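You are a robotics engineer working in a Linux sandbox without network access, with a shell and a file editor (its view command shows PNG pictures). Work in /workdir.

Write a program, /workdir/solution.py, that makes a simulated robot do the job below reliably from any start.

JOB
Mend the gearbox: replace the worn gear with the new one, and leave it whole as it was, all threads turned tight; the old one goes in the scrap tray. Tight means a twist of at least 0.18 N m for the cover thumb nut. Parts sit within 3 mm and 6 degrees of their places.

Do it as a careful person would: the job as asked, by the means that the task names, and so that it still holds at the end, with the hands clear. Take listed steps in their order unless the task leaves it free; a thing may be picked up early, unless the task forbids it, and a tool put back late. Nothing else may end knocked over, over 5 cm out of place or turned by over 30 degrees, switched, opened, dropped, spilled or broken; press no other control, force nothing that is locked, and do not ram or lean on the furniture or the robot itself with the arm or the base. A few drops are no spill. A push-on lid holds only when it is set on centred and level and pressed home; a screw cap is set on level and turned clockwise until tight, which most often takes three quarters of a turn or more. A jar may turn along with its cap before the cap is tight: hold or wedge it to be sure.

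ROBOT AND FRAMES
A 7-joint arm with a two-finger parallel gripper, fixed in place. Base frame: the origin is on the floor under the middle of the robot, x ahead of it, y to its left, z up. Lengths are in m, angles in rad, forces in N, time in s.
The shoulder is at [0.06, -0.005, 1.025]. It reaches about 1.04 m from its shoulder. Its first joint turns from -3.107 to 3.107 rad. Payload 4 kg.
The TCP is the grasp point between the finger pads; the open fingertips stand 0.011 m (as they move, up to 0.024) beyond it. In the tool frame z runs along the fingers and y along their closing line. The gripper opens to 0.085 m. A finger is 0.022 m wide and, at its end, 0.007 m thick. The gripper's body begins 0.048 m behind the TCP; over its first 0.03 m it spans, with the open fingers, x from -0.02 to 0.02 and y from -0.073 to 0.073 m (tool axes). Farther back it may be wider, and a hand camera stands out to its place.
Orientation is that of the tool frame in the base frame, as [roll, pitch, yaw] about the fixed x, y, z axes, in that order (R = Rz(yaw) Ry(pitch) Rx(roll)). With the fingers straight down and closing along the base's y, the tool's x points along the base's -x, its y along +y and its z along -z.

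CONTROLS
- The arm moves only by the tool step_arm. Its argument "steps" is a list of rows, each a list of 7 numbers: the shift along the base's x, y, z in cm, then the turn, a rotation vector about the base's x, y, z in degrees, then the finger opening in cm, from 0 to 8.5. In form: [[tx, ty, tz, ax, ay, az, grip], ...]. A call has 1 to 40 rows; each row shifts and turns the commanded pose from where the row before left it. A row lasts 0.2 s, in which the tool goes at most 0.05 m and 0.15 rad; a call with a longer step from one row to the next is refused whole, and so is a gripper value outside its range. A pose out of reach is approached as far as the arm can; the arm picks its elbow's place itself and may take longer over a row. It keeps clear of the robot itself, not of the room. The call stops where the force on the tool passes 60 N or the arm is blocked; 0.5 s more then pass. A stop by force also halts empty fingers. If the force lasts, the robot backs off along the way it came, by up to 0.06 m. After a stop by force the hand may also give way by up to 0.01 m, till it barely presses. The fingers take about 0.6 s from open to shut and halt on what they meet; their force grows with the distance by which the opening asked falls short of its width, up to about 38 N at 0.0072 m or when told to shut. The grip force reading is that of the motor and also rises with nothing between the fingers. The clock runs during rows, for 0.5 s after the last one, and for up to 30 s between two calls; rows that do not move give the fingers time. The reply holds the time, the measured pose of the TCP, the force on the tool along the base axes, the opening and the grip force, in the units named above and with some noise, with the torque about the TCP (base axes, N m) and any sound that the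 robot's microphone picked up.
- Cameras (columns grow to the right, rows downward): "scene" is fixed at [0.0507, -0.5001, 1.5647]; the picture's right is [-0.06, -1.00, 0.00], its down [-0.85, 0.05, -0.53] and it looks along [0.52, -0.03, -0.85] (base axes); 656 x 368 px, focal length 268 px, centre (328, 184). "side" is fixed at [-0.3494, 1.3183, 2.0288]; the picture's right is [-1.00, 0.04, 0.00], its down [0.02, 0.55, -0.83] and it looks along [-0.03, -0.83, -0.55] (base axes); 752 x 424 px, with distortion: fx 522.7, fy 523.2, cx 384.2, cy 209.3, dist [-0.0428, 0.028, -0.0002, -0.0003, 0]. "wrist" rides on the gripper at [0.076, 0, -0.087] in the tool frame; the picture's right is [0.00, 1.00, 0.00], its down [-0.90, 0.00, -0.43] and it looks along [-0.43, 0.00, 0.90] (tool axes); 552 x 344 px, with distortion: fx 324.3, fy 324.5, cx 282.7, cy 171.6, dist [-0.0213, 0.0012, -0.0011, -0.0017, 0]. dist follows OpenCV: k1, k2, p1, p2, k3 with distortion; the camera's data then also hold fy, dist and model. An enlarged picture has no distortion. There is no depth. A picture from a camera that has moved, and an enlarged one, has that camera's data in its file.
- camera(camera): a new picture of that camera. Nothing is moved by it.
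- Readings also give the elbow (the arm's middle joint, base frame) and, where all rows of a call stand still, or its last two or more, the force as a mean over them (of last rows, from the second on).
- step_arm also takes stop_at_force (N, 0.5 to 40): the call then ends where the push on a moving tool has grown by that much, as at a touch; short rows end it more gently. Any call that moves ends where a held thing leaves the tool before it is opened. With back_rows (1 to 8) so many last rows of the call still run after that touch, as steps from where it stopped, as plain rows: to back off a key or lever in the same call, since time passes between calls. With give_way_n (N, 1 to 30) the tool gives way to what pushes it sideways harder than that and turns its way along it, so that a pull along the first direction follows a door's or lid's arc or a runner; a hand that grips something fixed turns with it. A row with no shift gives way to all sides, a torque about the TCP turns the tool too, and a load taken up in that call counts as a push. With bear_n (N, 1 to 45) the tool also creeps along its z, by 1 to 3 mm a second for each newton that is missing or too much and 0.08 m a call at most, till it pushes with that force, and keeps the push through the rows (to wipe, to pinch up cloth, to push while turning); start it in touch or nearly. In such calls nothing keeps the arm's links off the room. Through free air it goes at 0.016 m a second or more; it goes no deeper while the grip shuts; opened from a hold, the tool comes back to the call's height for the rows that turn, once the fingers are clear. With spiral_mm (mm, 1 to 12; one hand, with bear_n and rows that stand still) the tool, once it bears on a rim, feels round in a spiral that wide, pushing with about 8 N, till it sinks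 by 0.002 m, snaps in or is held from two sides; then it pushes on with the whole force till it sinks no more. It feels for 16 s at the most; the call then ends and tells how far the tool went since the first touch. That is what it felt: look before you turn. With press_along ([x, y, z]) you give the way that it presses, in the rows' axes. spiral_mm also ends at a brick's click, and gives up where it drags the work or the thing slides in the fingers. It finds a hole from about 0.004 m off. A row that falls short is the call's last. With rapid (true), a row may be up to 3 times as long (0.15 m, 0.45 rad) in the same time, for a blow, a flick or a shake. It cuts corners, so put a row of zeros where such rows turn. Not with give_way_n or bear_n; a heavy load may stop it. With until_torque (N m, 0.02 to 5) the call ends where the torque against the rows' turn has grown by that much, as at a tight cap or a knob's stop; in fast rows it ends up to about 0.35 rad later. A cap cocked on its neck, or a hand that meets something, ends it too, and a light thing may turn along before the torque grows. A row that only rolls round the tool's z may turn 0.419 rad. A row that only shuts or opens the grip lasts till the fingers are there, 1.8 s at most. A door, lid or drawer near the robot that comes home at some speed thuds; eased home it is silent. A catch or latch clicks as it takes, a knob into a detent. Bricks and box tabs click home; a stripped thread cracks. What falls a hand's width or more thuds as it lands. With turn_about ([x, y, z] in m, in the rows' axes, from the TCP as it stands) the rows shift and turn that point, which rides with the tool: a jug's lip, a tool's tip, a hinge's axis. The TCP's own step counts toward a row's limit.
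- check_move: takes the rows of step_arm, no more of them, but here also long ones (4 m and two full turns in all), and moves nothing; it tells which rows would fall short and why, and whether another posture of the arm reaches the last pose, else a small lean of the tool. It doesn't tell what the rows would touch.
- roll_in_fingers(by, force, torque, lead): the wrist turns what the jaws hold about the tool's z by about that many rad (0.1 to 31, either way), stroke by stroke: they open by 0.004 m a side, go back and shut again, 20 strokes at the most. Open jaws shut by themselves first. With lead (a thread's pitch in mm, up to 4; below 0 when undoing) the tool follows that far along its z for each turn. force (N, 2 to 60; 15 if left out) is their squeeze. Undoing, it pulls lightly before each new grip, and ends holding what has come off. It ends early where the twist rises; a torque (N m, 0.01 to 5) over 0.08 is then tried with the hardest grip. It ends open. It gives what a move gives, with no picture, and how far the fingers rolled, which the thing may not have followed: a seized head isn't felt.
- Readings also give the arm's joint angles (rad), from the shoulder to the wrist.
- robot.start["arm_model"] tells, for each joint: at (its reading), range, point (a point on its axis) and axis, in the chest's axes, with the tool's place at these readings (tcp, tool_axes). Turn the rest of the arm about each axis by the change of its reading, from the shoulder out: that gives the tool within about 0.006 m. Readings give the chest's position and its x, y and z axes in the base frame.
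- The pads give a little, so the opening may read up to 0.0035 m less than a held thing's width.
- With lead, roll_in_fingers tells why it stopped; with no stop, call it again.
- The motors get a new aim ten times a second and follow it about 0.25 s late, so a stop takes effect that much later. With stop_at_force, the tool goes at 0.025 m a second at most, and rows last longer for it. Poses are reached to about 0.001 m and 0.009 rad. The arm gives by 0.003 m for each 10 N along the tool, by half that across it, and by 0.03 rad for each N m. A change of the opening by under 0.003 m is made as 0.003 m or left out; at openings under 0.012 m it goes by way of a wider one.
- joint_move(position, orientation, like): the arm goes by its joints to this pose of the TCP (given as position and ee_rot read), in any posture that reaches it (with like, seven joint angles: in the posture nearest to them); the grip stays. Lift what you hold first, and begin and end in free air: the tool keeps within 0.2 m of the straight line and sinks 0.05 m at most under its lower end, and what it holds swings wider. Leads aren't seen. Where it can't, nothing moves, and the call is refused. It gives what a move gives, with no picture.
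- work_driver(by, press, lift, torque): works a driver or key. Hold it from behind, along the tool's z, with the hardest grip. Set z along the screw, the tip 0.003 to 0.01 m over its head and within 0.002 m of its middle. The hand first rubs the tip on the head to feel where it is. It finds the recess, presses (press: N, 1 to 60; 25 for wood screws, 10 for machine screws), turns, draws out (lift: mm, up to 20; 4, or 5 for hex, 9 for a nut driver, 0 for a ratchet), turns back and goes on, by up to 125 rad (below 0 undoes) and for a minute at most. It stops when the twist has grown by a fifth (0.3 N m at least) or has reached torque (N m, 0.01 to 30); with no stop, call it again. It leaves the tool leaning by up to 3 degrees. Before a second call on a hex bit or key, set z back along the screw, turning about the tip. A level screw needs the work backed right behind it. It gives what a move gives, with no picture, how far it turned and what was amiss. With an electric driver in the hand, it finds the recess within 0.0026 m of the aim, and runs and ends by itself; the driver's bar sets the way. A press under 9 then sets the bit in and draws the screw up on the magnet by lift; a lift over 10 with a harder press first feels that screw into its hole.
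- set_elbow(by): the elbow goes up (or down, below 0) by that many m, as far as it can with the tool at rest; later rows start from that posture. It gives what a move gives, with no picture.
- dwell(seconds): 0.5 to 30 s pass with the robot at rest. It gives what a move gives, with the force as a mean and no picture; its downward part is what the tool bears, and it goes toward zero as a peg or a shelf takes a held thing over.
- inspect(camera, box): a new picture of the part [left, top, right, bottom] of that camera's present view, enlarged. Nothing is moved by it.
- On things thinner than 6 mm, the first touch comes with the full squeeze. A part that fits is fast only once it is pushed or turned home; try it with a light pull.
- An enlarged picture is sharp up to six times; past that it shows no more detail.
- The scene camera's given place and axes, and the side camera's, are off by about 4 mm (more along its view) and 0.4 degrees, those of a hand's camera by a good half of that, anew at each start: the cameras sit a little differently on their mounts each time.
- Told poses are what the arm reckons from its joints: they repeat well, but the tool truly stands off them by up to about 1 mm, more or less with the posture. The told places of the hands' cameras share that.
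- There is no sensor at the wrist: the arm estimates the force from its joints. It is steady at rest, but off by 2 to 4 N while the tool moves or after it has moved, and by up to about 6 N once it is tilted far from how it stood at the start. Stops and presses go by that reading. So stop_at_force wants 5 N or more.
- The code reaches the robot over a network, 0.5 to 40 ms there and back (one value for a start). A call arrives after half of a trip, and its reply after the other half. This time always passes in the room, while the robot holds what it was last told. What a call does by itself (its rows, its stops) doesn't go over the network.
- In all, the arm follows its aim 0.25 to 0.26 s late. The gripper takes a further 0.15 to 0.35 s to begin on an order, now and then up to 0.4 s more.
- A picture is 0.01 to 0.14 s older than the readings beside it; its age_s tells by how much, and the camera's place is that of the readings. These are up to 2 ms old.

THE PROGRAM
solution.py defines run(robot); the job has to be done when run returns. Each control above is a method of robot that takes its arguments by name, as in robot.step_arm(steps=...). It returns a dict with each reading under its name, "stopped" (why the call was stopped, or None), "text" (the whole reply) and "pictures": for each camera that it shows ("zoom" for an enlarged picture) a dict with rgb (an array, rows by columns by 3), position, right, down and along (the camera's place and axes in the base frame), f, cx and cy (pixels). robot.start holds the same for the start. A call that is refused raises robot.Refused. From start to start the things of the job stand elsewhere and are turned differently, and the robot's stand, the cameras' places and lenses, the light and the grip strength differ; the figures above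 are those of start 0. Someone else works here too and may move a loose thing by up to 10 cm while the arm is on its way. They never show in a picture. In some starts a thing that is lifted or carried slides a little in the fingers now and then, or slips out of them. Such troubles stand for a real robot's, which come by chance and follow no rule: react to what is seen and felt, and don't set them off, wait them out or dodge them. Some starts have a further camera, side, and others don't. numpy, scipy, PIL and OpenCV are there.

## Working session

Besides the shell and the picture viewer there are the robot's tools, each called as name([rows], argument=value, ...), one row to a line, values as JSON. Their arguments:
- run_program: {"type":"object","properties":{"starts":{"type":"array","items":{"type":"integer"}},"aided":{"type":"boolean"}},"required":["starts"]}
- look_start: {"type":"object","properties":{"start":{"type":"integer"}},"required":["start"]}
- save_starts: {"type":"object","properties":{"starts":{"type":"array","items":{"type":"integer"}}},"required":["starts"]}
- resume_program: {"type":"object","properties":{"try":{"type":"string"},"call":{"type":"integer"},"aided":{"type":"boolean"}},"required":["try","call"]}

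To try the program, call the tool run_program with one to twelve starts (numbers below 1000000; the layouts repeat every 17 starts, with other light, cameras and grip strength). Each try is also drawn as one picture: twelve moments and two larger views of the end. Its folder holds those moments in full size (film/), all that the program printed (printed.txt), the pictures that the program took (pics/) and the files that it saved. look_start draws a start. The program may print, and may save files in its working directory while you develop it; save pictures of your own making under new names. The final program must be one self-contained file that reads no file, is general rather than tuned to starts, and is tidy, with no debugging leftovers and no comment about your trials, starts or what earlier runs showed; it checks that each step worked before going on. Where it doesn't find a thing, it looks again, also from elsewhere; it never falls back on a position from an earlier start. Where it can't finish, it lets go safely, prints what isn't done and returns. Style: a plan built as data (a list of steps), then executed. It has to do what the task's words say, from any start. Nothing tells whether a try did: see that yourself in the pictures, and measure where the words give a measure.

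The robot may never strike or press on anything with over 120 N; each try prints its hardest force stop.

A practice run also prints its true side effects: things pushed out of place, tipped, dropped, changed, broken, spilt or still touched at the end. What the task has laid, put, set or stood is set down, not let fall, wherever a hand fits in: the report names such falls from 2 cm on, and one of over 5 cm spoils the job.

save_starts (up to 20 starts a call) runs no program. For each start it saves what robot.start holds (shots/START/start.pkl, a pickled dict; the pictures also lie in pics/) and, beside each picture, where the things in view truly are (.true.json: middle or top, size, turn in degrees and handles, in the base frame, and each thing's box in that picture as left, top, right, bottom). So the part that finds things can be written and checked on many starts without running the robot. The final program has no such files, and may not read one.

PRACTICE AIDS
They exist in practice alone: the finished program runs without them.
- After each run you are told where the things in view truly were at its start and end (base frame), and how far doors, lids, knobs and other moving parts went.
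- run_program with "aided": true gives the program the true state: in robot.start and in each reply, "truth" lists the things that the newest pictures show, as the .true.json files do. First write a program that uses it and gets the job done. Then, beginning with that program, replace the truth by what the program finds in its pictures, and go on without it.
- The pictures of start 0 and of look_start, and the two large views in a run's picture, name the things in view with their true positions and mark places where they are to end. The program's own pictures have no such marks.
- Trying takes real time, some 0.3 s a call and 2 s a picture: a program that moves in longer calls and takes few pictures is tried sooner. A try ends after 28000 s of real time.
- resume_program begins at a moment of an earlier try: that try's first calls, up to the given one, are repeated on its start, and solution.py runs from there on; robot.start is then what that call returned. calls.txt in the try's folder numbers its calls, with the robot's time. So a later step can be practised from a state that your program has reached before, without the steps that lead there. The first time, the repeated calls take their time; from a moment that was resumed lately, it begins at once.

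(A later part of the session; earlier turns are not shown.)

```bash
cd /workdir; cat src/h_job.py
```

```text
# ---------------------------------------------------------------- doing the job

LOOK = 45                                   # how far over a grip the hand stands to look at a part
PULL = 40                                   # the most N with which the cap is pulled off
TIGHT = 0.23                                # N m: the twist asked for, with some to spare for the reading's noise
TRIES = 12


class Mechanic:
    """The steps of the job. Each looks before it moves, and again to see that it has worked."""

    def __init__(self, robot):
        self.arm = Arm(robot)
        self.world = World(robot, self.arm)

    # -- getting about

    def travel(self, target):
        """Go over everything to a pose; over the churn, stay above its tallest part."""
        arm, world = self.arm, self.world
        points = np.vstack([grid(*box.T) for box in hand_boxes(round(arm.opening))])
        if world.held:
            points = np.vstack([points, apply(world.in_hand, world.held.corners)])
        hang = max(-(points @ tool[2, :3]).min() for tool in (arm.aim, target, arm.facing(target[:3, 3])))
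        cruise = max(apply(thing.pose, thing.corners)[:, 2].max() for thing in world.standing()) + 14 + hang
        for tool in arm.aim, target:
            arm.to(shift(z=max(cruise - tool[2, 3], 0)) @ tool).wait(1)
        if not world.over_churn(target[:3, 3]):
            arm.to(shift(z=min(40, arm.aim[2, 3] - target[2, 3])) @ target, 130).to(target, 50)
        arm.arrive()

    def overlook(self, point, height=None):
        """Look straight down on a point of the table from high above."""
        height = max(point[2] + 300, height or 0)
        self.arm.rise(max(height - self.arm.aim[2, 3], 0))
        self.arm.to(self.arm.facing(np.r_[point[:2], height], lean=20)).arrive()
        return self.world.look()

    def around_churn(self):
        """Points from over which the whole table shows."""
        churn = self.world.churn.pose[:3, 3]
        outward = heading(bearing(churn - self.arm.shoulder))
        across = np.cross(UP, outward)
        return [churn + side * across - back * outward for side, back in ((0, 30), (200, 60), (-200, 60), (0, 170))]

    # -- finding things

    def locate_churn(self):
        arm, world = self.arm, self.world
        start = arm.aim[:3, 3]

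        def hints():
            if world.bare is not None:
                yield world.churn.pose[:3, 3]
            for turn in 0, 40, -40, 80, -80:
                if turn:
                    point = arm.shoulder + 500 * heading(bearing(start - arm.shoulder) + turn)
                    yield world.find_lid(self.overlook(np.r_[point[:2], start[2] - 300]))
                for camera in 'scene', 'side':
                    if camera in world.lenses:
                        yield world.find_lid(world.look(camera=camera))

        if not any(foot is not None and world.find_churn(self.overlook(foot, start[2])) for foot in hints()):
            raise Trouble('the churn is not to be seen')

    def follow_churn(self):
        if not self.world.fit_churn([self.world.look()]):
            self.locate_churn()
            raise Trouble('the churn has moved')

    def find(self, thing):
        """Search for a thing where it was last seen, then all over the table."""
        world = self.world
        points = self.around_churn()
        if thing.last_pose is not None:
            points.insert(0, np.r_[apply(thing.last_pose, thing.middle)[:2], world.table])
        for aside in np.zeros(3), *(70 * heading(angle) for angle in (45, 165, 285)):
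            least = FOUND + 0.05 if aside.any() else SURE
            for point in np.add(points, aside):
                view = self.overlook(point)
                if world.over_churn(point + 200 * UP) and not world.fit_churn([view]):
                    self.locate_churn()
                elif world.search(view, thing, least):
                    return
        if len(thing.sightings) < 2:
            raise Missing(f'the {thing.name} is not to be found')
        thing.sightings = ()
        self.find(thing)

    def confirm(self, thing):
        """Look at a thing from where the hand is, and search for it if it is not where it should be."""
        if not self.world.see(thing, 12):
            thing.lose()
            self.find(thing)

    def survey(self):
        """Find the churn, how the hand camera truly sits, the trays, the new gear and the bare table."""
        arm, world = self.arm, self.world
        self.locate_churn()
        views = []
        for twist in 0, -90, 90:
            arm.to(arm.facing(apply(world.churn.pose, 248 * UP), twist))
            arm.grip = 40
            arm.arrive()
            views.append(world.look())
        world.calibrate(views, world.look(apply(arm.tool, corners_of(pad_faces(arm.opening)))))
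        world.find_crank(views)
        arm.grip, views = 85, []
        wanted = [world.things[name] for name in ('scrap tray', 'spares tray', 'new gear')]
        for point in self.around_churn()[:3]:
            views.append(self.overlook(point))
            world.map_table(views)
            for thing in wanted:
                if thing.pose is None and len(views) > 1:
                    world.search(views[-1], thing)
        for thing in wanted[::2]:
            if thing.pose is None:
                self.find(thing)
        world.square_up(wanted[2], wanted[1])
        for name in 'cover', 'pinion':
            Planner(world, world.things[name]).keep_room()

    # -- taking a part

    def grasp(self, part, goal):
        arm, world = self.arm, self.world
        for _ in range(3):
            if part.pose is None:
                self.find(part)
            grip, expected = Planner(world, part).grip_for(goal), part.pose
            if grip is None:
                self.shove(part)
                raise Trouble('it lay where the fingers could not get round it, and has been pushed aside')
            arm.grip = grip.opening
            self.travel(shift(z=LOOK) @ expected @ grip.tool)
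            if world.on_churn(part):
                self.follow_churn()
            if not world.see(part):
                part.lose()
                world.search(world.look(), part)
            if part.pose is not None and is_near(expected @ grip.tool, part.pose @ grip.tool):
                break
        else:
            raise Trouble('it does not stay where it is seen')
        target = part.pose @ grip.tool
        arm.to(shift(z=LOOK - 5) @ target, 25).to(target, 25).go(stop_at_force=8)
        if arm.tool[2, 3] > target[2, 3] + 2.5:
            raise Trouble('the fingers met something')
        arm.jaws(0).go()
        if abs(arm.opening - grip.width) > (grip.width - 3 if grip.rough else 4):
            raise Trouble('the fingers missed it')
        world.held, world.grip, part.sightings = part, grip, ()
        world.in_hand = pose((inv(arm.tool) @ target)[:3, 3] * (1, 0, 1)) @ inv(grip.tool)

    def shove(self, part):
        """Push a part out into the open with the shut fingers, and draw them back the way they came."""
        arm = self.arm
        start, along = Planner(self.world, part).shove()
        arm.grip = 0
        self.travel(shift(z=LOOK) @ start)
        if arm.to(start, 25).go(stop_at_force=8):
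            raise Trouble('the fingers met something')
        arm.to(pose((SHOVE + RUN_UP - 7) * along) @ start, 25).go(stop_at_force=8)
        part.pose = pose(SHOVE * along) @ part.pose
        arm.to(start, 50).go()

    def lift(self, height, most=12):
        arm = self.arm
        if arm.rise(height, 25).go(stop_at_force=most) or arm.tool[2, 3] < arm.aim[2, 3] - 5:
            raise Trouble('it does not come free')
        self.check_grip()

    def check_grip(self):
        if self.arm.opening < 3:
            raise Trouble('it has slipped out of the fingers')
        if self.arm.opening < self.world.grip.width - 4:
            self.world.grip = replace(self.world.grip, firm=False)

    def take(self, part, goal):
        self.grasp(part, goal)
        if not self.world.on_pin(part):
            return self.lift(10)
        if part.name == 'cap':
            return self.lift(part.tip + 4 + GIVE * PULL, PULL)
        if part.thread is not None:
            self.unscrew(part)
        self.lift(part.tip + 4)

    # -- nuts

    def turn_nut(self, nut, angle):
        """Turn the held nut along its thread, counter-clockwise if positive."""
        rise = PITCH * angle / 360
        self.arm.circle(nut.pose[:3, 3], angle, rise).go()
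        self.check_grip()
        nut.pose, nut.thread = shift(z=rise) @ nut.pose, nut.thread - angle

    def regrip(self, nut, twist):
        """Let go of the nut, swing the hand round to a twist and take it again."""
        arm, hold = self.arm, nut.holds[0]
        point = apply(nut.pose, hold.centre) + (fingertip(hold.width) - 6) * UP
        arm.jaws(hold.width + 7).to(arm.facing(point + 8 * UP, arm.twist)).circle(point, twist - arm.twist)
        arm.rise(-8, 25).wait(1).jaws(0)
        self.world.in_hand = inv(arm.aim) @ nut.pose

    def unscrew(self, nut):
        nut.thread = max(nut.thread, 300)
        self.turn_nut(nut, TWIST - self.arm.twist)
        while nut.thread > -130:
            self.regrip(nut, -TWIST)
            self.turn_nut(nut, min(2 * TWIST, nut.thread + 135))
        nut.thread = 0

    def start_thread(self, nut):
        """Give the nut its first turn, and try with a light pull whether the thread has taken."""
        arm = self.arm
        nut.thread = 0
        self.turn_nut(nut, -TWIST - arm.twist)
        height = arm.tool[2, 3]
        arm.rise(8, 25).go(stop_at_force=6)
        if arm.tool[2, 3] > height + 5:
            nut.thread = 0
            raise Trouble('its thread does not take')

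    def screw_on(self, nut):
        """Turn the nut down until the fingers, at their hardest, ride up on its flats and the twist shows it tight."""
        arm, torques, stuck = self.arm, [], False
        self.start_thread(nut)
        while nut.thread < THREAD + 500:
            self.regrip(nut, TWIST)
            self.turn_nut(nut, -np.clip(THREAD - 150 - nut.thread, 0, 2 * TWIST))
            torques.append(arm.torque[2])
            narrowest = arm.opening
            while arm.twist > 14 - TWIST:
                self.turn_nut(nut, -15)
                torques.append(arm.torque[2])
                narrowest = min(narrowest, arm.opening)
                stuck |= arm.opening > narrowest + 0.7
                rise = max(torques[-3:]) - np.median(torques[:6])
                if stuck and rise > TIGHT:
                    print(f'{nut.name}: tight at {rise:.2f} N m')
                    nut.thread = THREAD
                    return
        raise Trouble('it does not get tight')

    # -- putting a part down

    def carry(self, part, goal):
        """Bring the held part over the next place on its way to the goal. Gives that place as place_for does."""
        world = self.world
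        for _ in range(4):
            place, rest, kind = Planner(world, part).place_for(goal)
            expected = place @ inv(world.in_hand)
            self.travel(shift(z=part.tip + 12 if kind == 'seat' else max(28, part.middle[2] + 5)) @ expected)
            self.check_grip()
            carrier = world.things['scrap tray'] if kind == 'scrap tray' else world.churn
            before = carrier.pose
            if kind == 'seat':
                self.follow_churn()
            elif kind == 'scrap tray':
                self.confirm(carrier)
            world.see_held()
            place, rest = carrier.pose @ inv(before) @ [place, rest]
            if is_near(expected, place @ inv(world.in_hand), 1 if kind == 'seat' and part.thread is not None else 8):
                return place, rest, kind
        raise Trouble('it does not hold still in the fingers')

    def insert(self, part, seat):
        """Lower the held part onto its pin, feeling for the hole and for the gaps between teeth."""
        arm, world = self.arm, self.world
        target = seat @ inv(world.in_hand)
        arm.to(shift(z=max(arm.aim[2, 3] - target[2, 3] - 5, part.tip + 5)) @ target, 25).go(stop_at_force=10)
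        height = arm.lower(target, part.mouth + 3)
        for turn in 7.5, -15, 22.5, -30, 0:
            if height < part.bite + (2.2 if part.thread is None else 5):
                return
            if not turn or part.thread is not None:
                break
            if 0 < part.period < 360 and height < 11:
                arm.rise(2, 25).circle(seat[:3, 3], turn).go()
                height = arm.lower(shift(z=target[2, 3] - arm.aim[2, 3]) @ arm.aim, height + 2)
            elif abs(turn) < 20:
                arm.wait(2).go(bear_n=8, spiral_mm=3, press_along=[0, 0, -1])
                world.see_held()
                part.pose, height = arm.tool @ world.in_hand, arm.tool[2, 3] - target[2, 3]
                if not world.on_pin(part):
                    break
        raise Trouble('it does not go down on its pin')

    def turn_home(self, part):
        """Turn the held part on its pin until it points as it did at first."""
        arm, home = self.arm, self.world.home(part)
        off = wrap(yaw_of(arm.tool @ self.world.in_hand) - yaw_of(home), max(part.period, 90))
        if abs(off) > 1.5:
            arm.rise(0.5).circle(home[:3, 3], -off).go()

    def press_home(self, cap):
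        """Press on the middle of the cap with the tips of the shut fingers until it is heard to snap on."""
        arm, top = self.arm, apply(cap.pose, cap.corners[:, 2].max() * UP)
        tool = arm.within_reach(arm.facing(top + (fingertip(0) + 10) * UP, arm.twist))
        tips = apply(tool, grid((-11, 11), (-7, 7), [fingertip(0)]))
        lowness = np.exp(2 * (tips[:, 2].min() - tips[:, 2]))
        tool = pose(top - np.average(tips, axis=0, weights=lowness)) @ tool
        arm.jaws(0).to(shift(z=15) @ tool, 50).arrive()
        if abs(arm.lower(tool, 6)) > 3:
            raise Trouble('the fingers do not meet its top')
        arm.press()
        arm.rise(LOOK, 100).arrive()
        if not arm.snapped:
            raise Trouble('it does not snap on')

    def release(self, part, place):
        """Let go of the part, and look whether it stays in its place."""
        arm, world = self.arm, self.world
        world.held, part.pose = None, place
        arm.jaws(arm.opening + 8).rise(10, 50).rise(LOOK - 10, 100).arrive()
        if world.on_churn(part):
            self.follow_churn()
        if not world.see(part):
            raise Trouble('it is not where it was put')

    def put(self, part, goal):
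        """Put the held part down at the goal, or on the way there. Gives the kind of the place."""
        arm, world = self.arm, self.world
        place, rest, kind = self.carry(part, goal)
        if kind != 'seat':
            height = arm.lower(place @ inv(world.in_hand), 5)
            if height > (25 if world.grip.rough else 6):
                world.avoid(place[:3, 3], part.radius + 30)
                raise Trouble('something lies in its way')
            self.release(part, rest)
            return kind
        self.insert(part, place)
        if part.thread is not None:
            part.pose = shift(z=part.bite) @ place
            self.screw_on(part)
        elif part.period and part.name != 'cover':
            self.turn_home(part)
        self.release(part, upright(world.home(part)[:3, 3], yaw_of(arm.tool @ world.in_hand)))
        if not world.seated(part):
            raise Trouble('it does not sit in its place')
        if part.name in ('cover', 'collar', 'crank'):
            world.see_pinion()
        if part.name == 'cap' and not arm.snapped:
            self.press_home(part)
        return kind

    def back_off(self, part):
        """After trouble: lift the part clear if it is still held and comes freely, or else let go of it."""
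        arm, world = self.arm, self.world
        if world.held:
            with suppress(Trouble):
                self.check_grip()
                self.lift(part.tip + 8)
                if part.name in ('collar', 'crank', 'cap') and world.over_churn(arm.tool[:3, 3]):
                    world.see_pinion()
                return
            world.held, part.pose = None, arm.tool @ world.in_hand
        part.lose()
        arm.jaws(max(arm.opening + 8, arm.grip)).rise(LOOK, 50).go()

    def bring(self, name, goal):
        """Bring a part to its goal ('table', 'scrap tray' or 'seat'), from wherever it is or gets to."""
        part, setbacks = self.world.things[name], 0
        for _ in range(TRIES):
            try:
                if not self.world.held:
                    setbacks = 0
                    self.take(part, goal)
                if self.put(part, goal if setbacks < 2 else 'table') == goal:
                    return
            except Missing:
                raise
            except Trouble as trouble:
                print(f'{part.name}: {trouble}')
                setbacks += 1
                self.back_off(part)
        raise Trouble(f'the {part.name} did not get there in {TRIES} tries')

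    # -- the end

    def check_scrap(self):
        """Look whether the worn gear still lies in the scrap tray, and lay it there again if it does not."""
        tray, gear = self.world.things['scrap tray'], self.world.things['worn gear']
        self.overlook(tray.pose[:3, 3])
        self.confirm(tray)
        self.confirm(gear)
        if not is_within(tray, apply(gear.pose, gear.middle), 45):
            self.bring('worn gear', 'scrap tray')

    def true_up(self):
        """Turn the crank back to where it pointed, should it have swung aside."""
        world, crank = self.world, self.world.crank
        for allowed in 1.5, 2, 2.5, 3.5:
            if not world.see(crank):
                raise Trouble('the crank is not to be seen')
            if abs(yaw_of(inv(world.home(crank)) @ crank.pose)) < allowed:
                return
            self.grasp(crank, 'seat')
            self.turn_home(crank)
            self.release(crank, world.home(crank) @ SAGS[0])
        raise Trouble('the crank does not point as it did')

    def check(self):
        """Look whether all that shows of the gearbox is in its place."""
        arm, world = self.arm, self.world
        arm.grip = 85
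        self.travel(arm.facing(apply(world.churn.pose, 260 * UP)))
        self.follow_churn()
        parts = [world.things[name] for name in ('cover', 'left nut', 'front nut', 'crank', 'cap')]
        amiss = [part.name for part in parts if not (world.see(part) and world.seated(part))]
        amiss += [] if arm.snapped else ['the snap fit of the cap']
        if amiss:
            raise Trouble(f'not in place: {", ".join(amiss)}')

    def retire(self):
        """Set down or let go of whatever is held, and take the hand away."""
        arm, world = self.arm, self.world
        if world.held:
            with suppress(Trouble):
                self.put(world.held, 'table')
        with suppress(Trouble):
            if world.held:
                arm.lower(shift(z=world.table - arm.aim[2, 3]) @ arm.aim, 5)
            arm.jaws(arm.opening + 8).rise(max(world.table + 330 - arm.aim[2, 3], 0), 100).go()


def is_near(a, b, angle=8.0):
    return norm(a[:3, 3] - b[:3, 3]) < 8 and norm(lean_of(a) - lean_of(b)) < angle and norm(turn_of(inv(a) @ b)) < 15


# ---------------------------------------------------------------- the plan

PLAN = [
    ('look the work over', Mechanic.survey),
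    ('pull off the cap', Mechanic.bring, 'cap', 'table'),
    ('lift off the crank', Mechanic.bring, 'crank', 'table'),
    ('lift off the collar', Mechanic.bring, 'collar', 'table'),
    ('unscrew the front thumb nut', Mechanic.bring, 'front nut', 'table'),
    ('unscrew the left thumb nut', Mechanic.bring, 'left nut', 'table'),
    ('lift off the cover', Mechanic.bring, 'cover', 'table'),
    ('take out the pinion', Mechanic.bring, 'pinion', 'table'),
    ('take out the green gear', Mechanic.bring, 'green gear', 'table'),
    ('lay the worn gear in the scrap tray', Mechanic.bring, 'worn gear', 'scrap tray'),
    ('fit the new gear', Mechanic.bring, 'new gear', 'seat'),
    ('fit the green gear', Mechanic.bring, 'green gear', 'seat'),
    ('fit the pinion', Mechanic.bring, 'pinion', 'seat'),
    ('fit the cover', Mechanic.bring, 'cover', 'seat'),
    ('screw the left thumb nut tight', Mechanic.bring, 'left nut', 'seat'),
    ('screw the front thumb nut tight', Mechanic.bring, 'front nut', 'seat'),
    ('fit the collar', Mechanic.bring, 'collar', 'seat'),
    ('fit the crank', Mechanic.bring, 'crank', 'seat'),
    ('press on the cap', Mechanic.bring, 'cap', 'seat'),
    ('true up the crank', Mechanic.true_up),
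    ('check the scrap tray', Mechanic.check_scrap),
    ('check the gearbox', Mechanic.check),
]


def run(robot):
    mechanic = Mechanic(robot)
    for number, (words, action, *arguments) in enumerate(PLAN):
        try:
            action(mechanic, *arguments)
        except Trouble as trouble:
            print(f'Stopped: {trouble}. Not done: {"; ".join(step[0] for step in PLAN[number:])}.')
            break
        print(f'Done: {words}')
    mechanic.retire()
```

```bash
cd /workdir; ls dev; cat dev/hooks.py; ls runs/035_start1043; cat dev/x_lost.py
```

```text
base.py
build.sh
calls.py
cols.py
dims.py
dims2.py
fake.py
fit.py
geo1.py
geo2.py
geo3.py
geo4.py
geo5.py
geo6.py
geo7.py
geo8.py
harvest.py
harvest_search.py
hooks.py
lib.py
mont.py
p_5.json
p_6.json
p_7.json
p_churn.json
p_pads.json
park12.sh
pics.py
replay.py
t1.py
t_arm.py
t_drop.py
t_park.py
t_scene.py
t_search.py
t_see.py
t_see2.py
t_shove.py
t_show.py
t_survey.py
t_twin.py
t_wall.py
topview.py
tr.sh
x_cap.py
x_lost.py
x_shove.py


# ================= DEV HOOKS =================
import pickle as _pk, time as _time, traceback as _tb
np.set_printoptions(suppress=True, precision=1, linewidth=200)
_T = []
_S = {'clock': 0, 'n': 0, 'm': None, 'truth': None, 'pic': 0}
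def _say(*a): _T.append(f"{_S['n']:4d} {_S['clock']:6.1f} " + ' '.join(str(x) for x in a))
def _loc(p): return apply(inv(_S['m'].world.churn.pose), p) if _S['m'] else p
def _desc(T):
    o = inv(_S['m'].world.churn.pose) @ T
    return f'{o[:3, 3]} yaw {yaw_of(o):.1f} tilt {tilt_of(o):.1f}'
class _Tap:
    def __init__(s, robot): s.robot, s.start, s.Refused, s.log = robot, robot.start, robot.Refused, []
    def __getattr__(s, name):
        def call(**kw):
            try: r = getattr(s.robot, name)(**kw)
            except s.Refused as e:
                _say('REFUSED', name, e, kw); s.log.append((name, kw, str(e))); raise
            _S['n'] += 1; _S['clock'] = r.get('clock', _S['clock'])
            slim = dict(r); slim['pictures'] = {c: {k: v for k, v in p.items() if k != 'rgb'} for c, p in (r.get('pictures') or {}).items()}
            s.log.append((name, kw, slim))
            if 'truth' in r: _S['truth'] = r['truth']
            if name == 'step_arm':
                err = (np.array(r['position'])*1000 - _S['m'].arm.aim[:3, 3]) if _S['m'] else 0
                _say('   step', len(kw['steps']), {k: v for k, v in kw.items() if k != 'steps'} or '', _loc(np.array(r['position'])*1000), 'err', err, 'F', r['contact_force'], 'T', r['wrist_torque'][2], 'o', round(r['opening']*1000, 1), 'q7', round(math.degrees(r['joint angles'][-1])), (r['stopped'] or '')[:90], *[v for k, v in r.items() if 'sound' in k or 'hear' in k])
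            return r
        return call
_NAMES = {'cap': 'cap', 'crank': 'red churn', 'collar': 'collar', 'cover': 'gear cover', 'pinion': 'pinion', 'green gear': 'green', 'worn gear': 'worn', 'new gear': 'new gear', 'left thumb nut': 'nut', 'front thumb nut': 'nut', 'churn': 'cream churn', 'scrap tray': 'scrap'}
def _vs(thing, T):
    t = _S['truth']
    if t is None or T is None or thing.name not in _NAMES: return ''
    t = t['things'] if isinstance(t, dict) else t
    mid = apply(T, thing.middle)
    c = [(np.array(x.get('centre', x.get('top')))*1000, x) for x in t if _NAMES[thing.name] in x['name']]
    if not c: return ''
    p, x = min(c, key=lambda q: norm(q[0] - mid))
    return f"| est-true {(mid - p) @ _S['m'].world.churn.pose[:3, :3]} dyaw {wrap(yaw_of(T) - x['yaw'], thing.period or 1):.1f} true tilt {x.get('tilt')}"
def _wrap(cls, name, after=None, before=False):
    old = getattr(cls, name)
    def new(self, *a, **k):
        names = [x.name if isinstance(x, Thing) else x for x in a if isinstance(x, (Thing, str, int, float))]
        if before: _say(name, *names)
        t0 = _time.process_time()
        try: r = old(self, *a, **k)
        except Trouble as e:
            if before: _say(name, 'TROUBLE', e)
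            raise
        if after: _say(' ', name, *names, after(self, r, *a), f'({_time.process_time() - t0:.1f}s)')
        return r
    setattr(cls, name, new)
_M = []
_fit = fit
def fit(*a, **k):
    r = _fit(*a, **k); _M.append(round(r[1], 2)); return r
def _ms():
    out = _M[-8:]; _M.clear(); return out
_wrap(World, 'see', lambda w, r, t, *a: f'{r} {_ms()} {_desc(t.pose)} {_vs(t, t.pose)}')
_wrap(World, 'identify', lambda w, r, t, p, *a: f'{r} {_ms()} like {_L[-4:]} {_desc(t.pose if r else p)} {_vs(t, t.pose if r else p)}')
_L = []
_likeness = likeness
def likeness(*a):
    r = _likeness(*a); _L.append(round(r, 2)); return r
_wrap(World, 'search', lambda w, r, v, t, *a: f'{r} {_ms()}')
_wrap(World, 'see_held', lambda w, r: f'{r} {_ms()} {w.held.name} in hand {w.in_hand[:3, 3]} lean {lean_of(inv(w.in_hand))} {_vs(w.held, w.arm.tool @ w.in_hand)}')
_wrap(World, 'see_pinion', lambda w, r: f'{_ms()} {_desc(w.pinion.pose)} {_vs(w.pinion, w.pinion.pose)}')
_wrap(World, 'fit_churn', lambda w, r, *a: f'{r} {_ms()} {w.churn.pose[:3, 3]} yaw {yaw_of(w.churn.pose):.2f} {_vs(w.churn, w.churn.pose)}')
_wrap(World, 'calibrate', lambda w, r, *a: f'{w.mount[:3, 3]} {w.churn.pose[:3, 3]} {_vs(w.churn, w.churn.pose)}')
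_wrap(World, 'find_crank', lambda w, r, *a: f'{max(_M)} {_ms() and ""} {_desc(w.crank.pose)}')
_wrap(Planner, 'grip_for', lambda p, r, *a: f'{r.tool[:3, 3]} lean {lean_of(r.tool)} width {r.width:.0f} cost {r.cost} {"ROUGH" * r.rough}')
_wrap(Planner, 'place_for', lambda p, r, *a: f'{r[2]} {_desc(r[0])}')
_wrap(Arm, 'lower', lambda a, r, *x: f'height {r:.1f}')
for _n in 'bring grasp lift unscrew screw_on insert turn_home press_home start_thread release back_off find true_up check_scrap check locate_churn'.split(): _wrap(Mechanic, _n, before=True)
PLAN[:] = [(st[0], getattr(Mechanic, st[1].__name__) if st[1].__name__ != 'bring' else Mechanic.bring, *st[2:]) for st in PLAN]
_init = Mechanic.__init__
def _new_init(self, robot): _init(self, robot); _S['m'] = self
Mechanic.__init__ = _new_init
_run = run
def run(robot):
    tap = _Tap(robot)
    try: _run(tap)
    except Exception: print(_tb.format_exc()[-1500:])
    finally:
        open('trace.txt', 'w').write('\n'.join(_T) + '\n')
        start = dict(robot.start)
        _pk.dump((start, tap.log), open('log.pkl', 'wb'))
calls.txt
film
film.png
log.pkl
pics
printed.txt
solution.py
trace.txt


def _lost_test(robot):
    m = Mechanic(robot); w = m.world; cap = w.things['cap']
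    m.survey()
    m.bring('cap', 'table')
    m.bring('new gear', 'table')
    true = cap.foot(cap.pose); old = World.is_taken
    World.is_taken = lambda s, t, p: old(s, t, p) or (t is cap and norm(t.foot(p) - true) < 30)
    cap.pose = w.home(cap); cap.lose()
    for k in range(5):
        try:
            m.find(cap)
        except Missing as e:
            print(e); break
        print('found', _desc(cap.pose), len(cap.sightings)); cap.lose()
    m.retire()
_run = _lost_test
```

```bash
cd /workdir; ls runs/*/trace.txt | wc -l; grep -h "identify .* True" runs/0[23]*/trace.txt | grep -v "tray\|new gear" | cut -c1-220 | head -80; grep -n "def colour_match" -A10 src/d_vision.py
```

```text
58
  41   70.2   identify crank True [0.42, 0.37, 0.65, 0.5, 0.76, 0.65, 0.25, 0.29] [ 25.7  31.5 149.4] yaw 10.3 tilt 0.0 | est-true [ -0.4  -2.7 -11.9] dyaw -0.7 true tilt 8 (0.9s)
  43   69.5   identify crank True [0.44, 0.41, 0.71, 0.74, 0.44, 0.52, 0.81, 0.8] like 0.83 [ 28.2  34.5 166. ] yaw -11.8 tilt 6.2 | est-true [-1.8 -0.4  0.6] dyaw -0.7 true tilt 8 (0.8s)
 343  830.3   identify front thumb nut True [0.92, 0.86, 0.62, 0.64, 0.31, 0.47, 0.59, 0.63] like 0.78 [ 32.6 -54.1 153.1] yaw 134.4 tilt 0.0 | est-true [-0.9  0.1 -0. ] dyaw -0.0 true tilt 0 (0.6s)
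 402 1027.1   identify front thumb nut True [0.91, 0.84, 0.63, 0.63, 0.32, 0.47, 0.59, 0.63] like 0.82 [ 32.5 -53.6 153.1] yaw 134.0 tilt 0.0 | est-true [-0.7  0.5 -0. ] dyaw 0.0 true tilt 0 (1.1s)
 446 1203.2   identify front thumb nut True [0.92, 0.85, 0.62, 0.63, 0.36, 0.46, 0.6, 0.59] like 0.8 [ 32.7 -54.1 153. ] yaw 133.4 tilt 0.0 | est-true [-1.  -0.2 -0. ] dyaw -0.0 true tilt 0 (0.7s)
 511 1398.4   identify front thumb nut True [0.93, 0.88, 0.61, 0.63, 0.34, 0.46, 0.56, 0.63] like 0.81 [ 33.1 -53.3 157. ] yaw 133.2 tilt 0.0 | est-true [-0.7  1.   3.9] dyaw -0.0 true tilt 0 (0.7s)
 556 1578.8   identify front thumb nut True [0.93, 0.84, 0.62, 0.61, 0.36, 0.46, 0.59, 0.61] like 0.8 [ 32.7 -53.8 153. ] yaw 0.0 tilt 0.0 | est-true [-1.5  0.1 -0.1] dyaw 0.5 true tilt 0 (0.6s)
 600 1755.8   identify front thumb nut True [0.93, 0.88, 0.6, 0.62, 0.39, 0.47, 0.6, 0.6] like 0.75 [ 33.  -54.4 153. ] yaw 131.9 tilt 0.0 | est-true [-1.3 -0.3 -0.1] dyaw -0.0 true tilt 0 (0.9s)
  81  205.2   identify left thumb nut True [0.9, 0.82, 0.64, 0.63, 0.42, 0.51, 0.56, 0.63] like 0.94 [-61.4 -11.1 157.4] yaw 134.8 tilt 0.0 | est-true [-0.8 -0.9  3.5] dyaw 0.0 true tilt 0 (0.8s)
  85  210.5   identify left thumb nut True [0.92, 0.84, 0.64, 0.65, 0.39, 0.52, 0.56, 0.64] like 0.94 [-61.6 -11.1 157.4] yaw 134.9 tilt 0.0 | est-true [-1.  -0.8  3.5] dyaw 0.0 true tilt 0 (0.8s)
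  89  215.6   identify left thumb nut True [0.9, 0.82, 0.64, 0.64, 0.39, 0.51, 0.57, 0.63] like 0.92 [-61.4 -11.4 153.1] yaw 134.9 tilt 0.0 | est-true [-0.8 -1.2 -0.7] dyaw -0.0 true tilt 0 (0.8s)
  93  220.8   identify left thumb nut True [0.9, 0.82, 0.64, 0.64, 0.43, 0.5, 0.54, 0.64] like 0.93 [-61.7 -11.1 157.4] yaw 134.9 tilt 0.0 | est-true [-1.  -1.   3.6] dyaw -0.0 true tilt 0 (0.8s)
  97  225.6   identify left thumb nut True [0.91, 0.81, 0.64, 0.63, 0.43, 0.51, 0.54, 0.64] like 0.92 [-61.7 -11.1 157.4] yaw 0.0 tilt 0.0 | est-true [-0.9 -1.   3.5] dyaw 0.1 true tilt 0 (0.9s)
 101  230.8   identify left thumb nut True [0.9, 0.81, 0.64, 0.65, 0.41, 0.53, 0.55, 0.65] like 0.93 [-61.8 -11.1 157.4] yaw 134.9 tilt 0.0 | est-true [-0.9 -1.   3.6] dyaw 0.0 true tilt 0 (0.8s)
 105  235.5   identify left thumb nut True [0.91, 0.84, 0.63, 0.63, 0.43, 0.52, 0.56, 0.64] like 0.93 [-61.7 -11.  157.4] yaw 134.8 tilt 0.0 | est-true [-1.  -1.   3.6] dyaw -0.0 true tilt 0 (0.9s)
 109  240.7   identify left thumb nut True [0.9, 0.82, 0.64, 0.64, 0.35, 0.52, 0.55, 0.65] like 0.97 [-61.6 -11.1 157.4] yaw 134.9 tilt 0.0 | est-true [-0.9 -1.   3.5] dyaw -0.0 true tilt 0 (0.9s)
 104  301.3   identify left thumb nut True [0.78, 0.5, 0.31, 0.33, 0.62, 0.61, 0.45, 0.44] like 0.93 [-138.6 -116.5    1. ] yaw 134.7 tilt 0.0 | est-true [-1.7  1.   2.2] dyaw -0.0 true tilt 0 (0.6s)
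 265  616.4   identify left thumb nut True [0.91, 0.91, 0.64, 0.65, 0.36, 0.48, 0.56, 0.64] like 0.72 [-61.9 -11.5 157.2] yaw 135.0 tilt 0.0 | est-true [-0.6 -0.   3.7] dyaw -0.0 true tilt 0 (0.8s)
 298  733.0   identify left thumb nut True [0.32, 0.41, 0.37, 0.27, 0.71, 0.68, 0.45, 0.57] like 0.89 [-234.    79.6    1. ] yaw 134.8 tilt 0.0 | est-true [ 0.4 -1.   0.5] dyaw 0.0 true tilt 180 (0.6s)
 302  738.4   identify left thumb nut True [0.43, 0.49, 0.44, 0.36, 0.69, 0.67, 0.38, 0.59] like 0.88 [-233.7   79.9    1. ] yaw 134.9 tilt 0.0 | est-true [ 0.7 -0.8  0.5] dyaw 0.0 true tilt 180 (0.5s)
 306  743.2   identify left thumb nut True [0.35, 0.4, 0.33, 0.47, 0.68, 0.69, 0.41, 0.56] like 0.87 [-233.7   79.4   -0. ] yaw 134.8 tilt 0.0 | est-true [ 0.7 -1.2 -0.5] dyaw -0.0 true tilt 180 (0.5s)
 310  748.1   identify left thumb nut True [0.4, 0.42, 0.39, 0.29, 0.69, 0.68, 0.39, 0.56] like 0.88 [-233.7   79.7    1. ] yaw 134.9 tilt 0.0 | est-true [ 0.7 -0.9  0.6] dyaw 0.0 true tilt 180 (0.5s)
 314  753.2   identify left thumb nut True [0.29, 0.38, 0.32, 0.26, 0.69, 0.69, 0.41, 0.58] like 0.87 [-233.9   79.6    1. ] yaw 134.8 tilt 0.0 | est-true [ 0.5 -1.1  0.5] dyaw -0.0 true tilt 180 (0.5s)
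  81  196.7   identify front thumb nut True [0.27, 0.25, 0.39, 0.35, 0.62, 0.61, 0.35, 0.39] like 0.96 [-166.2   64.7    1.1] yaw 134.9 tilt 0.0 | est-true [ 1.8 -0.1  1.7] dyaw 0.0 true tilt 0 (0.4s)
 301  713.5   identify cap True [0.3, 0.33, 0.37, 0.29, 0.85, 0.87, 0.47, 0.63] like 0.89 [111.8  21.    0. ] yaw 135.7 tilt 0.0 | est-true [0.5 0.3 0.2] dyaw 0.0 true tilt 0 (0.4s)
 333  768.6   identify cap True [0.83, 0.87, 0.74, 0.67, 0.51, 0.36, 0.42, 0.35] like 0.39 [-273.8  -22.6   10.7] yaw 103.6 tilt 84.6 | est-true [-324.3 -101.1    1.4] dyaw -0.1 true tilt 90 (0.4s)
 343  800.3   identify cap True [0.39, 0.43, 0.49, 0.69, 0.4, 0.45, 0.61, 0.5] like 0.2 [-310.8  -24.4   14.9] yaw -73.1 tilt 92.5 | est-true [-361.3 -102.9    4.4] dyaw 0.3 true tilt 90 (0.6s)
 361  849.5   identify cap True [0.46, 0.72, 0.69, 0.3, 0.39, 0.44, 0.67, 0.43] like 0.22 [-274.1  -24.1   14.2] yaw 104.8 tilt 88.0 | est-true [-324.6 -102.6    4.3] dyaw 0.1 true tilt 90 (0.5s)
 371  879.0   identify cap True [0.42, 0.46, 0.63, 0.69, 0.48, 0.48, 0.52, 0.49] like 0.33 [-288.   -29.9   14.5] yaw -68.5 tilt 90.3 | est-true [-338.4 -108.3    4.4] dyaw -0.5 true tilt 90 (0.5s)
 381  914.0   identify cap True [0.65, 0.65, 0.41, 0.43, 0.55, 0.4] like 0.3 [-275.3  -27.8   14.3] yaw 113.1 tilt 89.1 | est-true [-325.7 -106.3    4.4] dyaw 0.2 true tilt 90 (0.5s)
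 392  946.4   identify cap True [0.67, 0.54, 0.5, 0.49, 0.34, 0.34, 0.55, 0.4] like 0.83 [-259.5 -190.2   10.8] yaw 0.6 tilt 91.9 | est-true [-316.4 -276.7    0.4] dyaw 0.0 true tilt 90 (0.5s)
 415  995.5   identify cap True [0.7, 0.4, 0.44, 0.68, 0.43] like 0.18 [-274.8  -24.2   14.2] yaw 104.9 tilt 88.1 | est-true [-325.2 -102.6    4.4] dyaw 0.1 true tilt 90 (0.5s)
 426 1027.0   identify cap True [0.42, 0.43, 0.56, 0.42] like 0.32 [-275.2  -27.6   14.4] yaw 121.1 tilt 89.6 | est-true [-325.6 -105.9    4.4] dyaw -0.1 true tilt 90 (0.6s)
 439 1060.4   identify cap True [0.68, 0.57, 0.74, 0.52, 0.35, 0.47, 0.42] like 0.86 [-260.5 -192.6   11.8] yaw -1.8 tilt 92.0 | est-true [-317.5 -279.     1.4] dyaw -0.4 true tilt 90 (0.6s)
 458 1105.9   identify cap True [0.82, 0.71, 0.89, 0.8, 0.52, 0.41, 0.44, 0.39] like 0.38 [-272.5  -29.9   10.8] yaw 103.3 tilt 85.5 | est-true [-323.3 -107.9    1.3] dyaw -0.2 true tilt 90 (0.7s)
 464 1130.7   identify cap True [0.51, 0.48, 0.49, 0.28, 0.53, 0.39, 0.49, 0.33] like 0.53 [-253.1  -19.6   11.4] yaw 13.2 tilt 89.8 | est-true [-294.  -104.2    1.4] dyaw -0.2 true tilt 90 (0.4s)
 472 1166.8   identify cap True [0.67, 0.71, 0.46, 0.39, 0.42, 0.45, 0.65, 0.43] like 0.2 [-303.4  -30.8   14.9] yaw -76.3 tilt 92.5 | est-true [-354.4 -108.8    4.4] dyaw 0.3 true tilt 90 (0.5s)
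 482 1199.3   identify cap True [0.7, 0.64, 0.38, 0.32, 0.56, 0.36] like 0.29 [-297.   -32.3   14.6] yaw -84.0 tilt 90.9 | est-true [-348.  -110.3    4.4] dyaw -0.2 true tilt 90 (0.6s)
 492 1224.9   identify cap True [0.7, 0.62, 0.54, 0.63, 0.39, 0.39, 0.55, 0.47] like 0.28 [-278.5  -28.4   14.3] yaw 107.8 tilt 89.0 | est-true [-329.6 -106.5    4.4] dyaw 0.0 true tilt 90 (0.3s)
 498 1243.4   identify cap True [0.56, 0.48, 0.45, 0.42, 0.53, 0.39, 0.49, 0.38] like 0.52 [-255.8  -20.4   11. ] yaw 7.9 tilt 87.0 | est-true [-296.7 -105.1    1.3] dyaw 0.4 true tilt 90 (0.3s)
 502 1251.0   identify cap True [0.48, 0.69, 0.64, 0.73, 0.38, 0.39, 0.62, 0.45] like 0.21 [-326.3  -36.1   14.5] yaw -61.8 tilt 90.2 | est-true [-377.6 -114.1    4.4] dyaw 0.1 true tilt 90 (0.6s)
 513 1281.6   identify cap True [0.61, 0.69, 0.61, 0.31, 0.35, 0.56, 0.44] like 0.24 [-279.7  -29.2   14.6] yaw -77.3 tilt 90.8 | est-true [-330.7 -107.2    4.4] dyaw -0.4 true tilt 90 (0.4s)
 523 1309.7   identify cap True [0.34, 0.63, 0.33, 0.36, 0.53, 0.35] like 0.3 [-295.7  -32.9   14.3] yaw 106.6 tilt 88.9 | est-true [-346.6 -110.8    4.4] dyaw -0.1 true tilt 90 (0.5s)
 534 1344.8   identify cap True [0.6, 0.65, 0.62, 0.42, 0.4, 0.55, 0.43] like 0.29 [-279.1  -28.6   14.5] yaw -168.7 tilt 90.0 | est-true [-330.1 -106.6    4.4] dyaw -0.3 true tilt 90 (0.6s)
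 540 1371.6   identify cap True [0.41, 0.37, 0.25, 0.42, 0.5, 0.39, 0.47, 0.34] like 0.51 [-256.2  -19.9   11.2] yaw 14.9 tilt 88.6 | est-true [-297.2 -104.2    1.4] dyaw 0.4 true tilt 90 (0.6s)
 544 1381.2   identify cap True [0.45, 0.65, 0.41, 0.48, 0.42, 0.49, 0.66, 0.38] like 0.31 [-278.3  -26.4   15. ] yaw -77.0 tilt 93.1 | est-true [-329.3 -104.4    4.4] dyaw -0.4 true tilt 90 (0.5s)
 554 1412.6   identify cap True [0.66, 0.41, 0.43, 0.56, 0.43] like 0.29 [-278.2  -29.6   14.5] yaw 163.4 tilt 89.9 | est-true [-329.2 -107.6    4.4] dyaw -0.3 true tilt 90 (0.6s)
 564 1448.3   identify cap True [0.42, 0.49, 0.7, 0.44, 0.33, 0.68, 0.39] like 0.32 [-279.2  -27.1   15.1] yaw -75.9 tilt 93.7 | est-true [-330.2 -105.1    4.4] dyaw -0.3 true tilt 90 (0.5s)
  96  280.4   identify left thumb nut True [0.88, 0.89, 0.81, 0.81, 0.37, 0.53, 0.72, 0.82] like 0.93 [-62.9 -12.2 157.2] yaw 134.6 tilt 0.0 | est-true [-0.6  0.1 -0.8] dyaw -0.0 true tilt 0 (0.7s)
 204  472.3   identify pinion True [0.57, 0.31, 0.28, 0.6, 0.42, 0.6, 0.24, 0.44] like 0.3 [-170.4 -112.4   23.7] yaw -90.4 tilt 105.9 | est-true [ -5.4 291.6 750.2] dyaw 28.2 true tilt 105 (0.7s)
 218  502.3   identify pinion True [0.52, 0.37, 0.5] like 0.32 [-211.2   47.7   15.1] yaw 87.3 tilt 93.7 | est-true [-46.5 384.1 748.9] dyaw 26.0 true tilt 105 (0.7s)
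 234  528.2   identify pinion True [0.27, 0.5, 0.55, 0.4, 0.58, 0.52, 0.25, 0.4] like 0.31 [-410.7 -104.3   20.3] yaw -86.5 tilt 101.0 | est-true [-245.4  300.5  749.7] dyaw 32.2 true tilt 105 (0.7s)
 253  568.6   identify pinion True [0.56, 0.3, 0.51] like 0.24 [-222.3   46.6   18.2] yaw 91.5 tilt 98.0 | est-true [-57.9 383.4 749.4] dyaw 30.1 true tilt 105 (0.8s)
 271  598.5   identify pinion True [0.51, 0.21, 0.52] like 0.32 [-191.  -106.6   19.5] yaw -90.9 tilt 101.3 | est-true [-25.6 298.6 748.7] dyaw 27.7 true tilt 105 (0.6s)
 277  608.8   identify pinion True [0.56, 0.46, 0.43, 0.54, 0.61, 0.48, 0.24, 0.51] like 0.33 [-411.9 -104.4   18.9] yaw -91.2 tilt 100.5 | est-true [-246.   300.9  748.6] dyaw 27.4 true tilt 105 (0.8s)
 288  642.6   identify pinion True [0.26, 0.29, 0.32, 0.31, 0.5, 0.51, 0.3, 0.42] like 0.32 [-212.3   47.2   15.3] yaw 91.1 tilt 93.9 | est-true [-46.8 384.  748.9] dyaw 29.8 true tilt 105 (1.0s)
 299  660.5   identify pinion True [0.52, 0.34, 0.5] like 0.31 [-212.2   47.6   15.1] yaw 92.6 tilt 93.7 | est-true [-47.9 384.2 748.9] dyaw 31.2 true tilt 105 (0.8s)
 315  690.9   identify pinion True [0.37, 0.23, 0.35, 0.22, 0.51, 0.29, 0.28, 0.59] like 0.31 [-176.7 -106.9   19.6] yaw -90.7 tilt 101.5 | est-true [-11.9 298.1 748.7] dyaw 27.8 true tilt 105 (0.6s)
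 321  697.0   identify pinion True [0.48, 0.52, 0.42, 0.55, 0.23, 0.5, 0.28, 0.5] like 0.33 [-411.5 -107.6   19.3] yaw -88.6 tilt 99.6 | est-true [-246.6  297.7  749.5] dyaw 29.9 true tilt 105 (0.5s)
 329  718.9   identify pinion True [0.47, 0.48, 0.53, 0.39, 0.59, 0.41, 0.19, 0.51] like 0.34 [-403.  -105.9   17.3] yaw -98.6 tilt 98.1 | est-true [-239.   299.5  748.4] dyaw 19.9 true tilt 105 (0.6s)
 342  751.0   identify pinion True [0.51, 0.35, 0.44] like 0.32 [-212.4   48.1   15.2] yaw 89.3 tilt 93.7 | est-true [-47.1 384.7 748.9] dyaw 28.0 true tilt 105 (0.6s)
 355  777.9   identify pinion True [0.34, 0.23, 0.34, 0.22, 0.53, 0.31, 0.3, 0.59] like 0.32 [-176.9 -106.4   19.6] yaw -90.0 tilt 101.4 | est-true [-11.6 298.4 748.7] dyaw 28.6 true tilt 105 (0.6s)
 143  374.5   identify worn gear True [0.89, 0.55, 0.85, 0.86, 0.44, 0.49, 0.34, 0.85] like 0.98 [  0.8  -0.2 113.8] yaw 137.7 tilt 0.0 | est-true [ 0.  -0.2 -0.4] dyaw 0.3 true tilt 0 (1.3s)
 174  427.3   identify green gear True [0.32, 0.3, 0.31, 0.84, 0.87, 0.42, 0.32, 0.47] like 0.96 [-126.   -59.7   -0.4] yaw 137.0 tilt 0.0 | est-true [-0.9 -0.3 -0.2] dyaw -1.0 true tilt 0 (1.1s)
 268  630.3   identify front thumb nut True [0.57, 0.46, 0.34, 0.59, 0.29] like 0.49 [ 18.4  37.4 166.7] yaw 116.8 tilt 90.5 | est-true [83.4 43.1  5.2] dyaw -0.5 true tilt 0 (0.7s)
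 273  651.3   identify front thumb nut True [0.89, 0.62, 0.63, 0.44, 0.63] like 0.96 [-176.  -135.    15.9] yaw -44.6 tilt 178.9 | est-true [ 0.6  1.  -0.4] dyaw -0.0 true tilt 180 (0.5s)
 244  597.0   identify front thumb nut True [0.72, 0.44, 0.28, 0.29, 0.62, 0.63, 0.37, 0.62] like 0.66 [-182.9 -150.3   15.9] yaw -45.1 tilt 179.2 | est-true [-0.4 -0.1  0. ] dyaw -0.0 true tilt 180 (0.4s)
 270  719.9   identify front thumb nut True [0.22, 0.28, 0.27, 0.26, 0.57, 0.61, 0.34, 0.66] like 0.91 [176.2 116.1  15.9] yaw -45.1 tilt 179.7 | est-true [-0.1  0.2  0. ] dyaw -0.0 true tilt 180 (0.3s)
 249  580.0   identify front thumb nut True [0.86, 0.49, 0.23, 0.17, 0.74, 0.75, 0.33, 0.52] like 0.67 [-115.1  -87.    -0. ] yaw 135.8 tilt 0.0 | est-true [-2.  -0.7  0.6] dyaw -0.0 true tilt 0 (0.4s)
 145  363.1   identify worn gear True [0.2, 0.23, 0.51, 0.14, 0.12] like 0.37 [192.7 -51.   38. ] yaw -100.0 tilt 92.3 | est-true [67.9 -6.7 23.1] dyaw -4.3 true tilt 150 (1.3s)
 149  371.3   identify worn gear True [0.42, 0.31, 0.45, 0.78, 0.14, 0.78, 0.13, 0.13] like 0.72 [159.7  21.8  36.3] yaw -94.8 tilt 86.6 | est-true [30.1 42.6 22.6] dyaw 0.9 true tilt 150 (1.0s)
 157  399.7   identify worn gear True [0.26, 0.14, 0.17, 0.22, 0.22, 0.21, 0.75, 0.23] like 0.96 [127.  -38.5  25.8] yaw -93.9 tilt 150.0 | est-true [-0.5 -0.6  1. ] dyaw 1.9 true tilt 150 (0.9s)
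 167  419.6   identify worn gear True [0.21, 0.15, 0.17, 0.22, 0.21, 0.19, 0.72, 0.23] like 0.92 [127.  -38.6  25.8] yaw -93.9 tilt 150.0 | est-true [-0.4 -0.6  1. ] dyaw 1.7 true tilt 150 (1.0s)
 184  467.4   identify worn gear True [0.27, 0.1, 0.11, 0.22, 0.21, 0.57, 0.23, 0.27] like 0.82 [243.2 -80.9  37.7] yaw 24.5 tilt 91.8 | est-true [104.5 -50.7  23. ] dyaw 4.4 true tilt 150 (1.1s)
 190  485.1   identify worn gear True [0.34, 0.28, 0.31, 0.2, 0.26, 0.19, 0.73, 0.33] like 0.97 [127.1 -37.1  25.7] yaw -93.8 tilt 149.8 | est-true [-0.4  0.5  0.9] dyaw 1.8 true tilt 150 (1.1s)
 210  537.2   identify worn gear True [0.43, 0.53, 0.62, 0.56, 0.19, 0.4, 0.17, 0.13] like 0.81 [ 245.2 -102.1   38.8] yaw 10.9 tilt 91.9 | est-true [106.8 -71.4  24. ] dyaw 3.8 true tilt 150 (1.3s)
 214  554.8   identify worn gear True [0.45, 0.63, 0.59, 0.54, 0.13, 0.53, 0.14, 0.11] like 0.84 [ 191.3 -102.1   38.3] yaw -156.9 tilt 89.7 | est-true [ 65.3 -81.8  23.9] dyaw 3.0 true tilt 150 (1.2s)
 218  569.8   identify worn gear True [0.41, 0.55, 0.64, 0.51, 0.28, 0.52, 0.29, 0.28] like 0.44 [236.8 -39.6  37.7] yaw -105.3 tilt 91.4 | est-true [108.8   4.5  22.9] dyaw 3.3 true tilt 150 (1.2s)
 222  583.9   identify worn gear True [0.34, 0.51, 0.3, 0.64, 0.13, 0.27, 0.66, 0.18] like 0.97 [127.3 -37.   25.6] yaw -94.2 tilt 150.1 | est-true [0.1 1.2 0.8] dyaw 1.5 true tilt 150 (1.4s)
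 231  613.9   identify worn gear True [0.16, 0.12, 0.17, 0.22, 0.21, 0.21, 0.72, 0.24] like 0.95 [127.  -38.3  25.8] yaw -94.0 tilt 149.9 | est-true [-0.3 -0.2  0.9] dyaw 1.9 true tilt 150 (1.1s)
242:def colour_match(tones, colour):
243-    """How near (0 to 1) tones come to a colour."""
244-    own = tone_of(colour)
245-    return np.exp(-0.5 * ((np.linalg.norm(hue_of(tones) - hue_of(own), axis=-1) / 0.3) ** 2
246-                          + ((tones - own).mean(-1) / 0.8) ** 2))
247-
248-
249-def likeness(view, shape, place, colour):
250-    """How near (0 to 1) what shows of a shape comes to a colour."""
251-    points = apply(place, [0.6 * corner + 0.4 * solid.middle for solid in shape if not solid.clear
252-                           for corner in solid.corners[::1 + len(solid.corners) // 24]])
```

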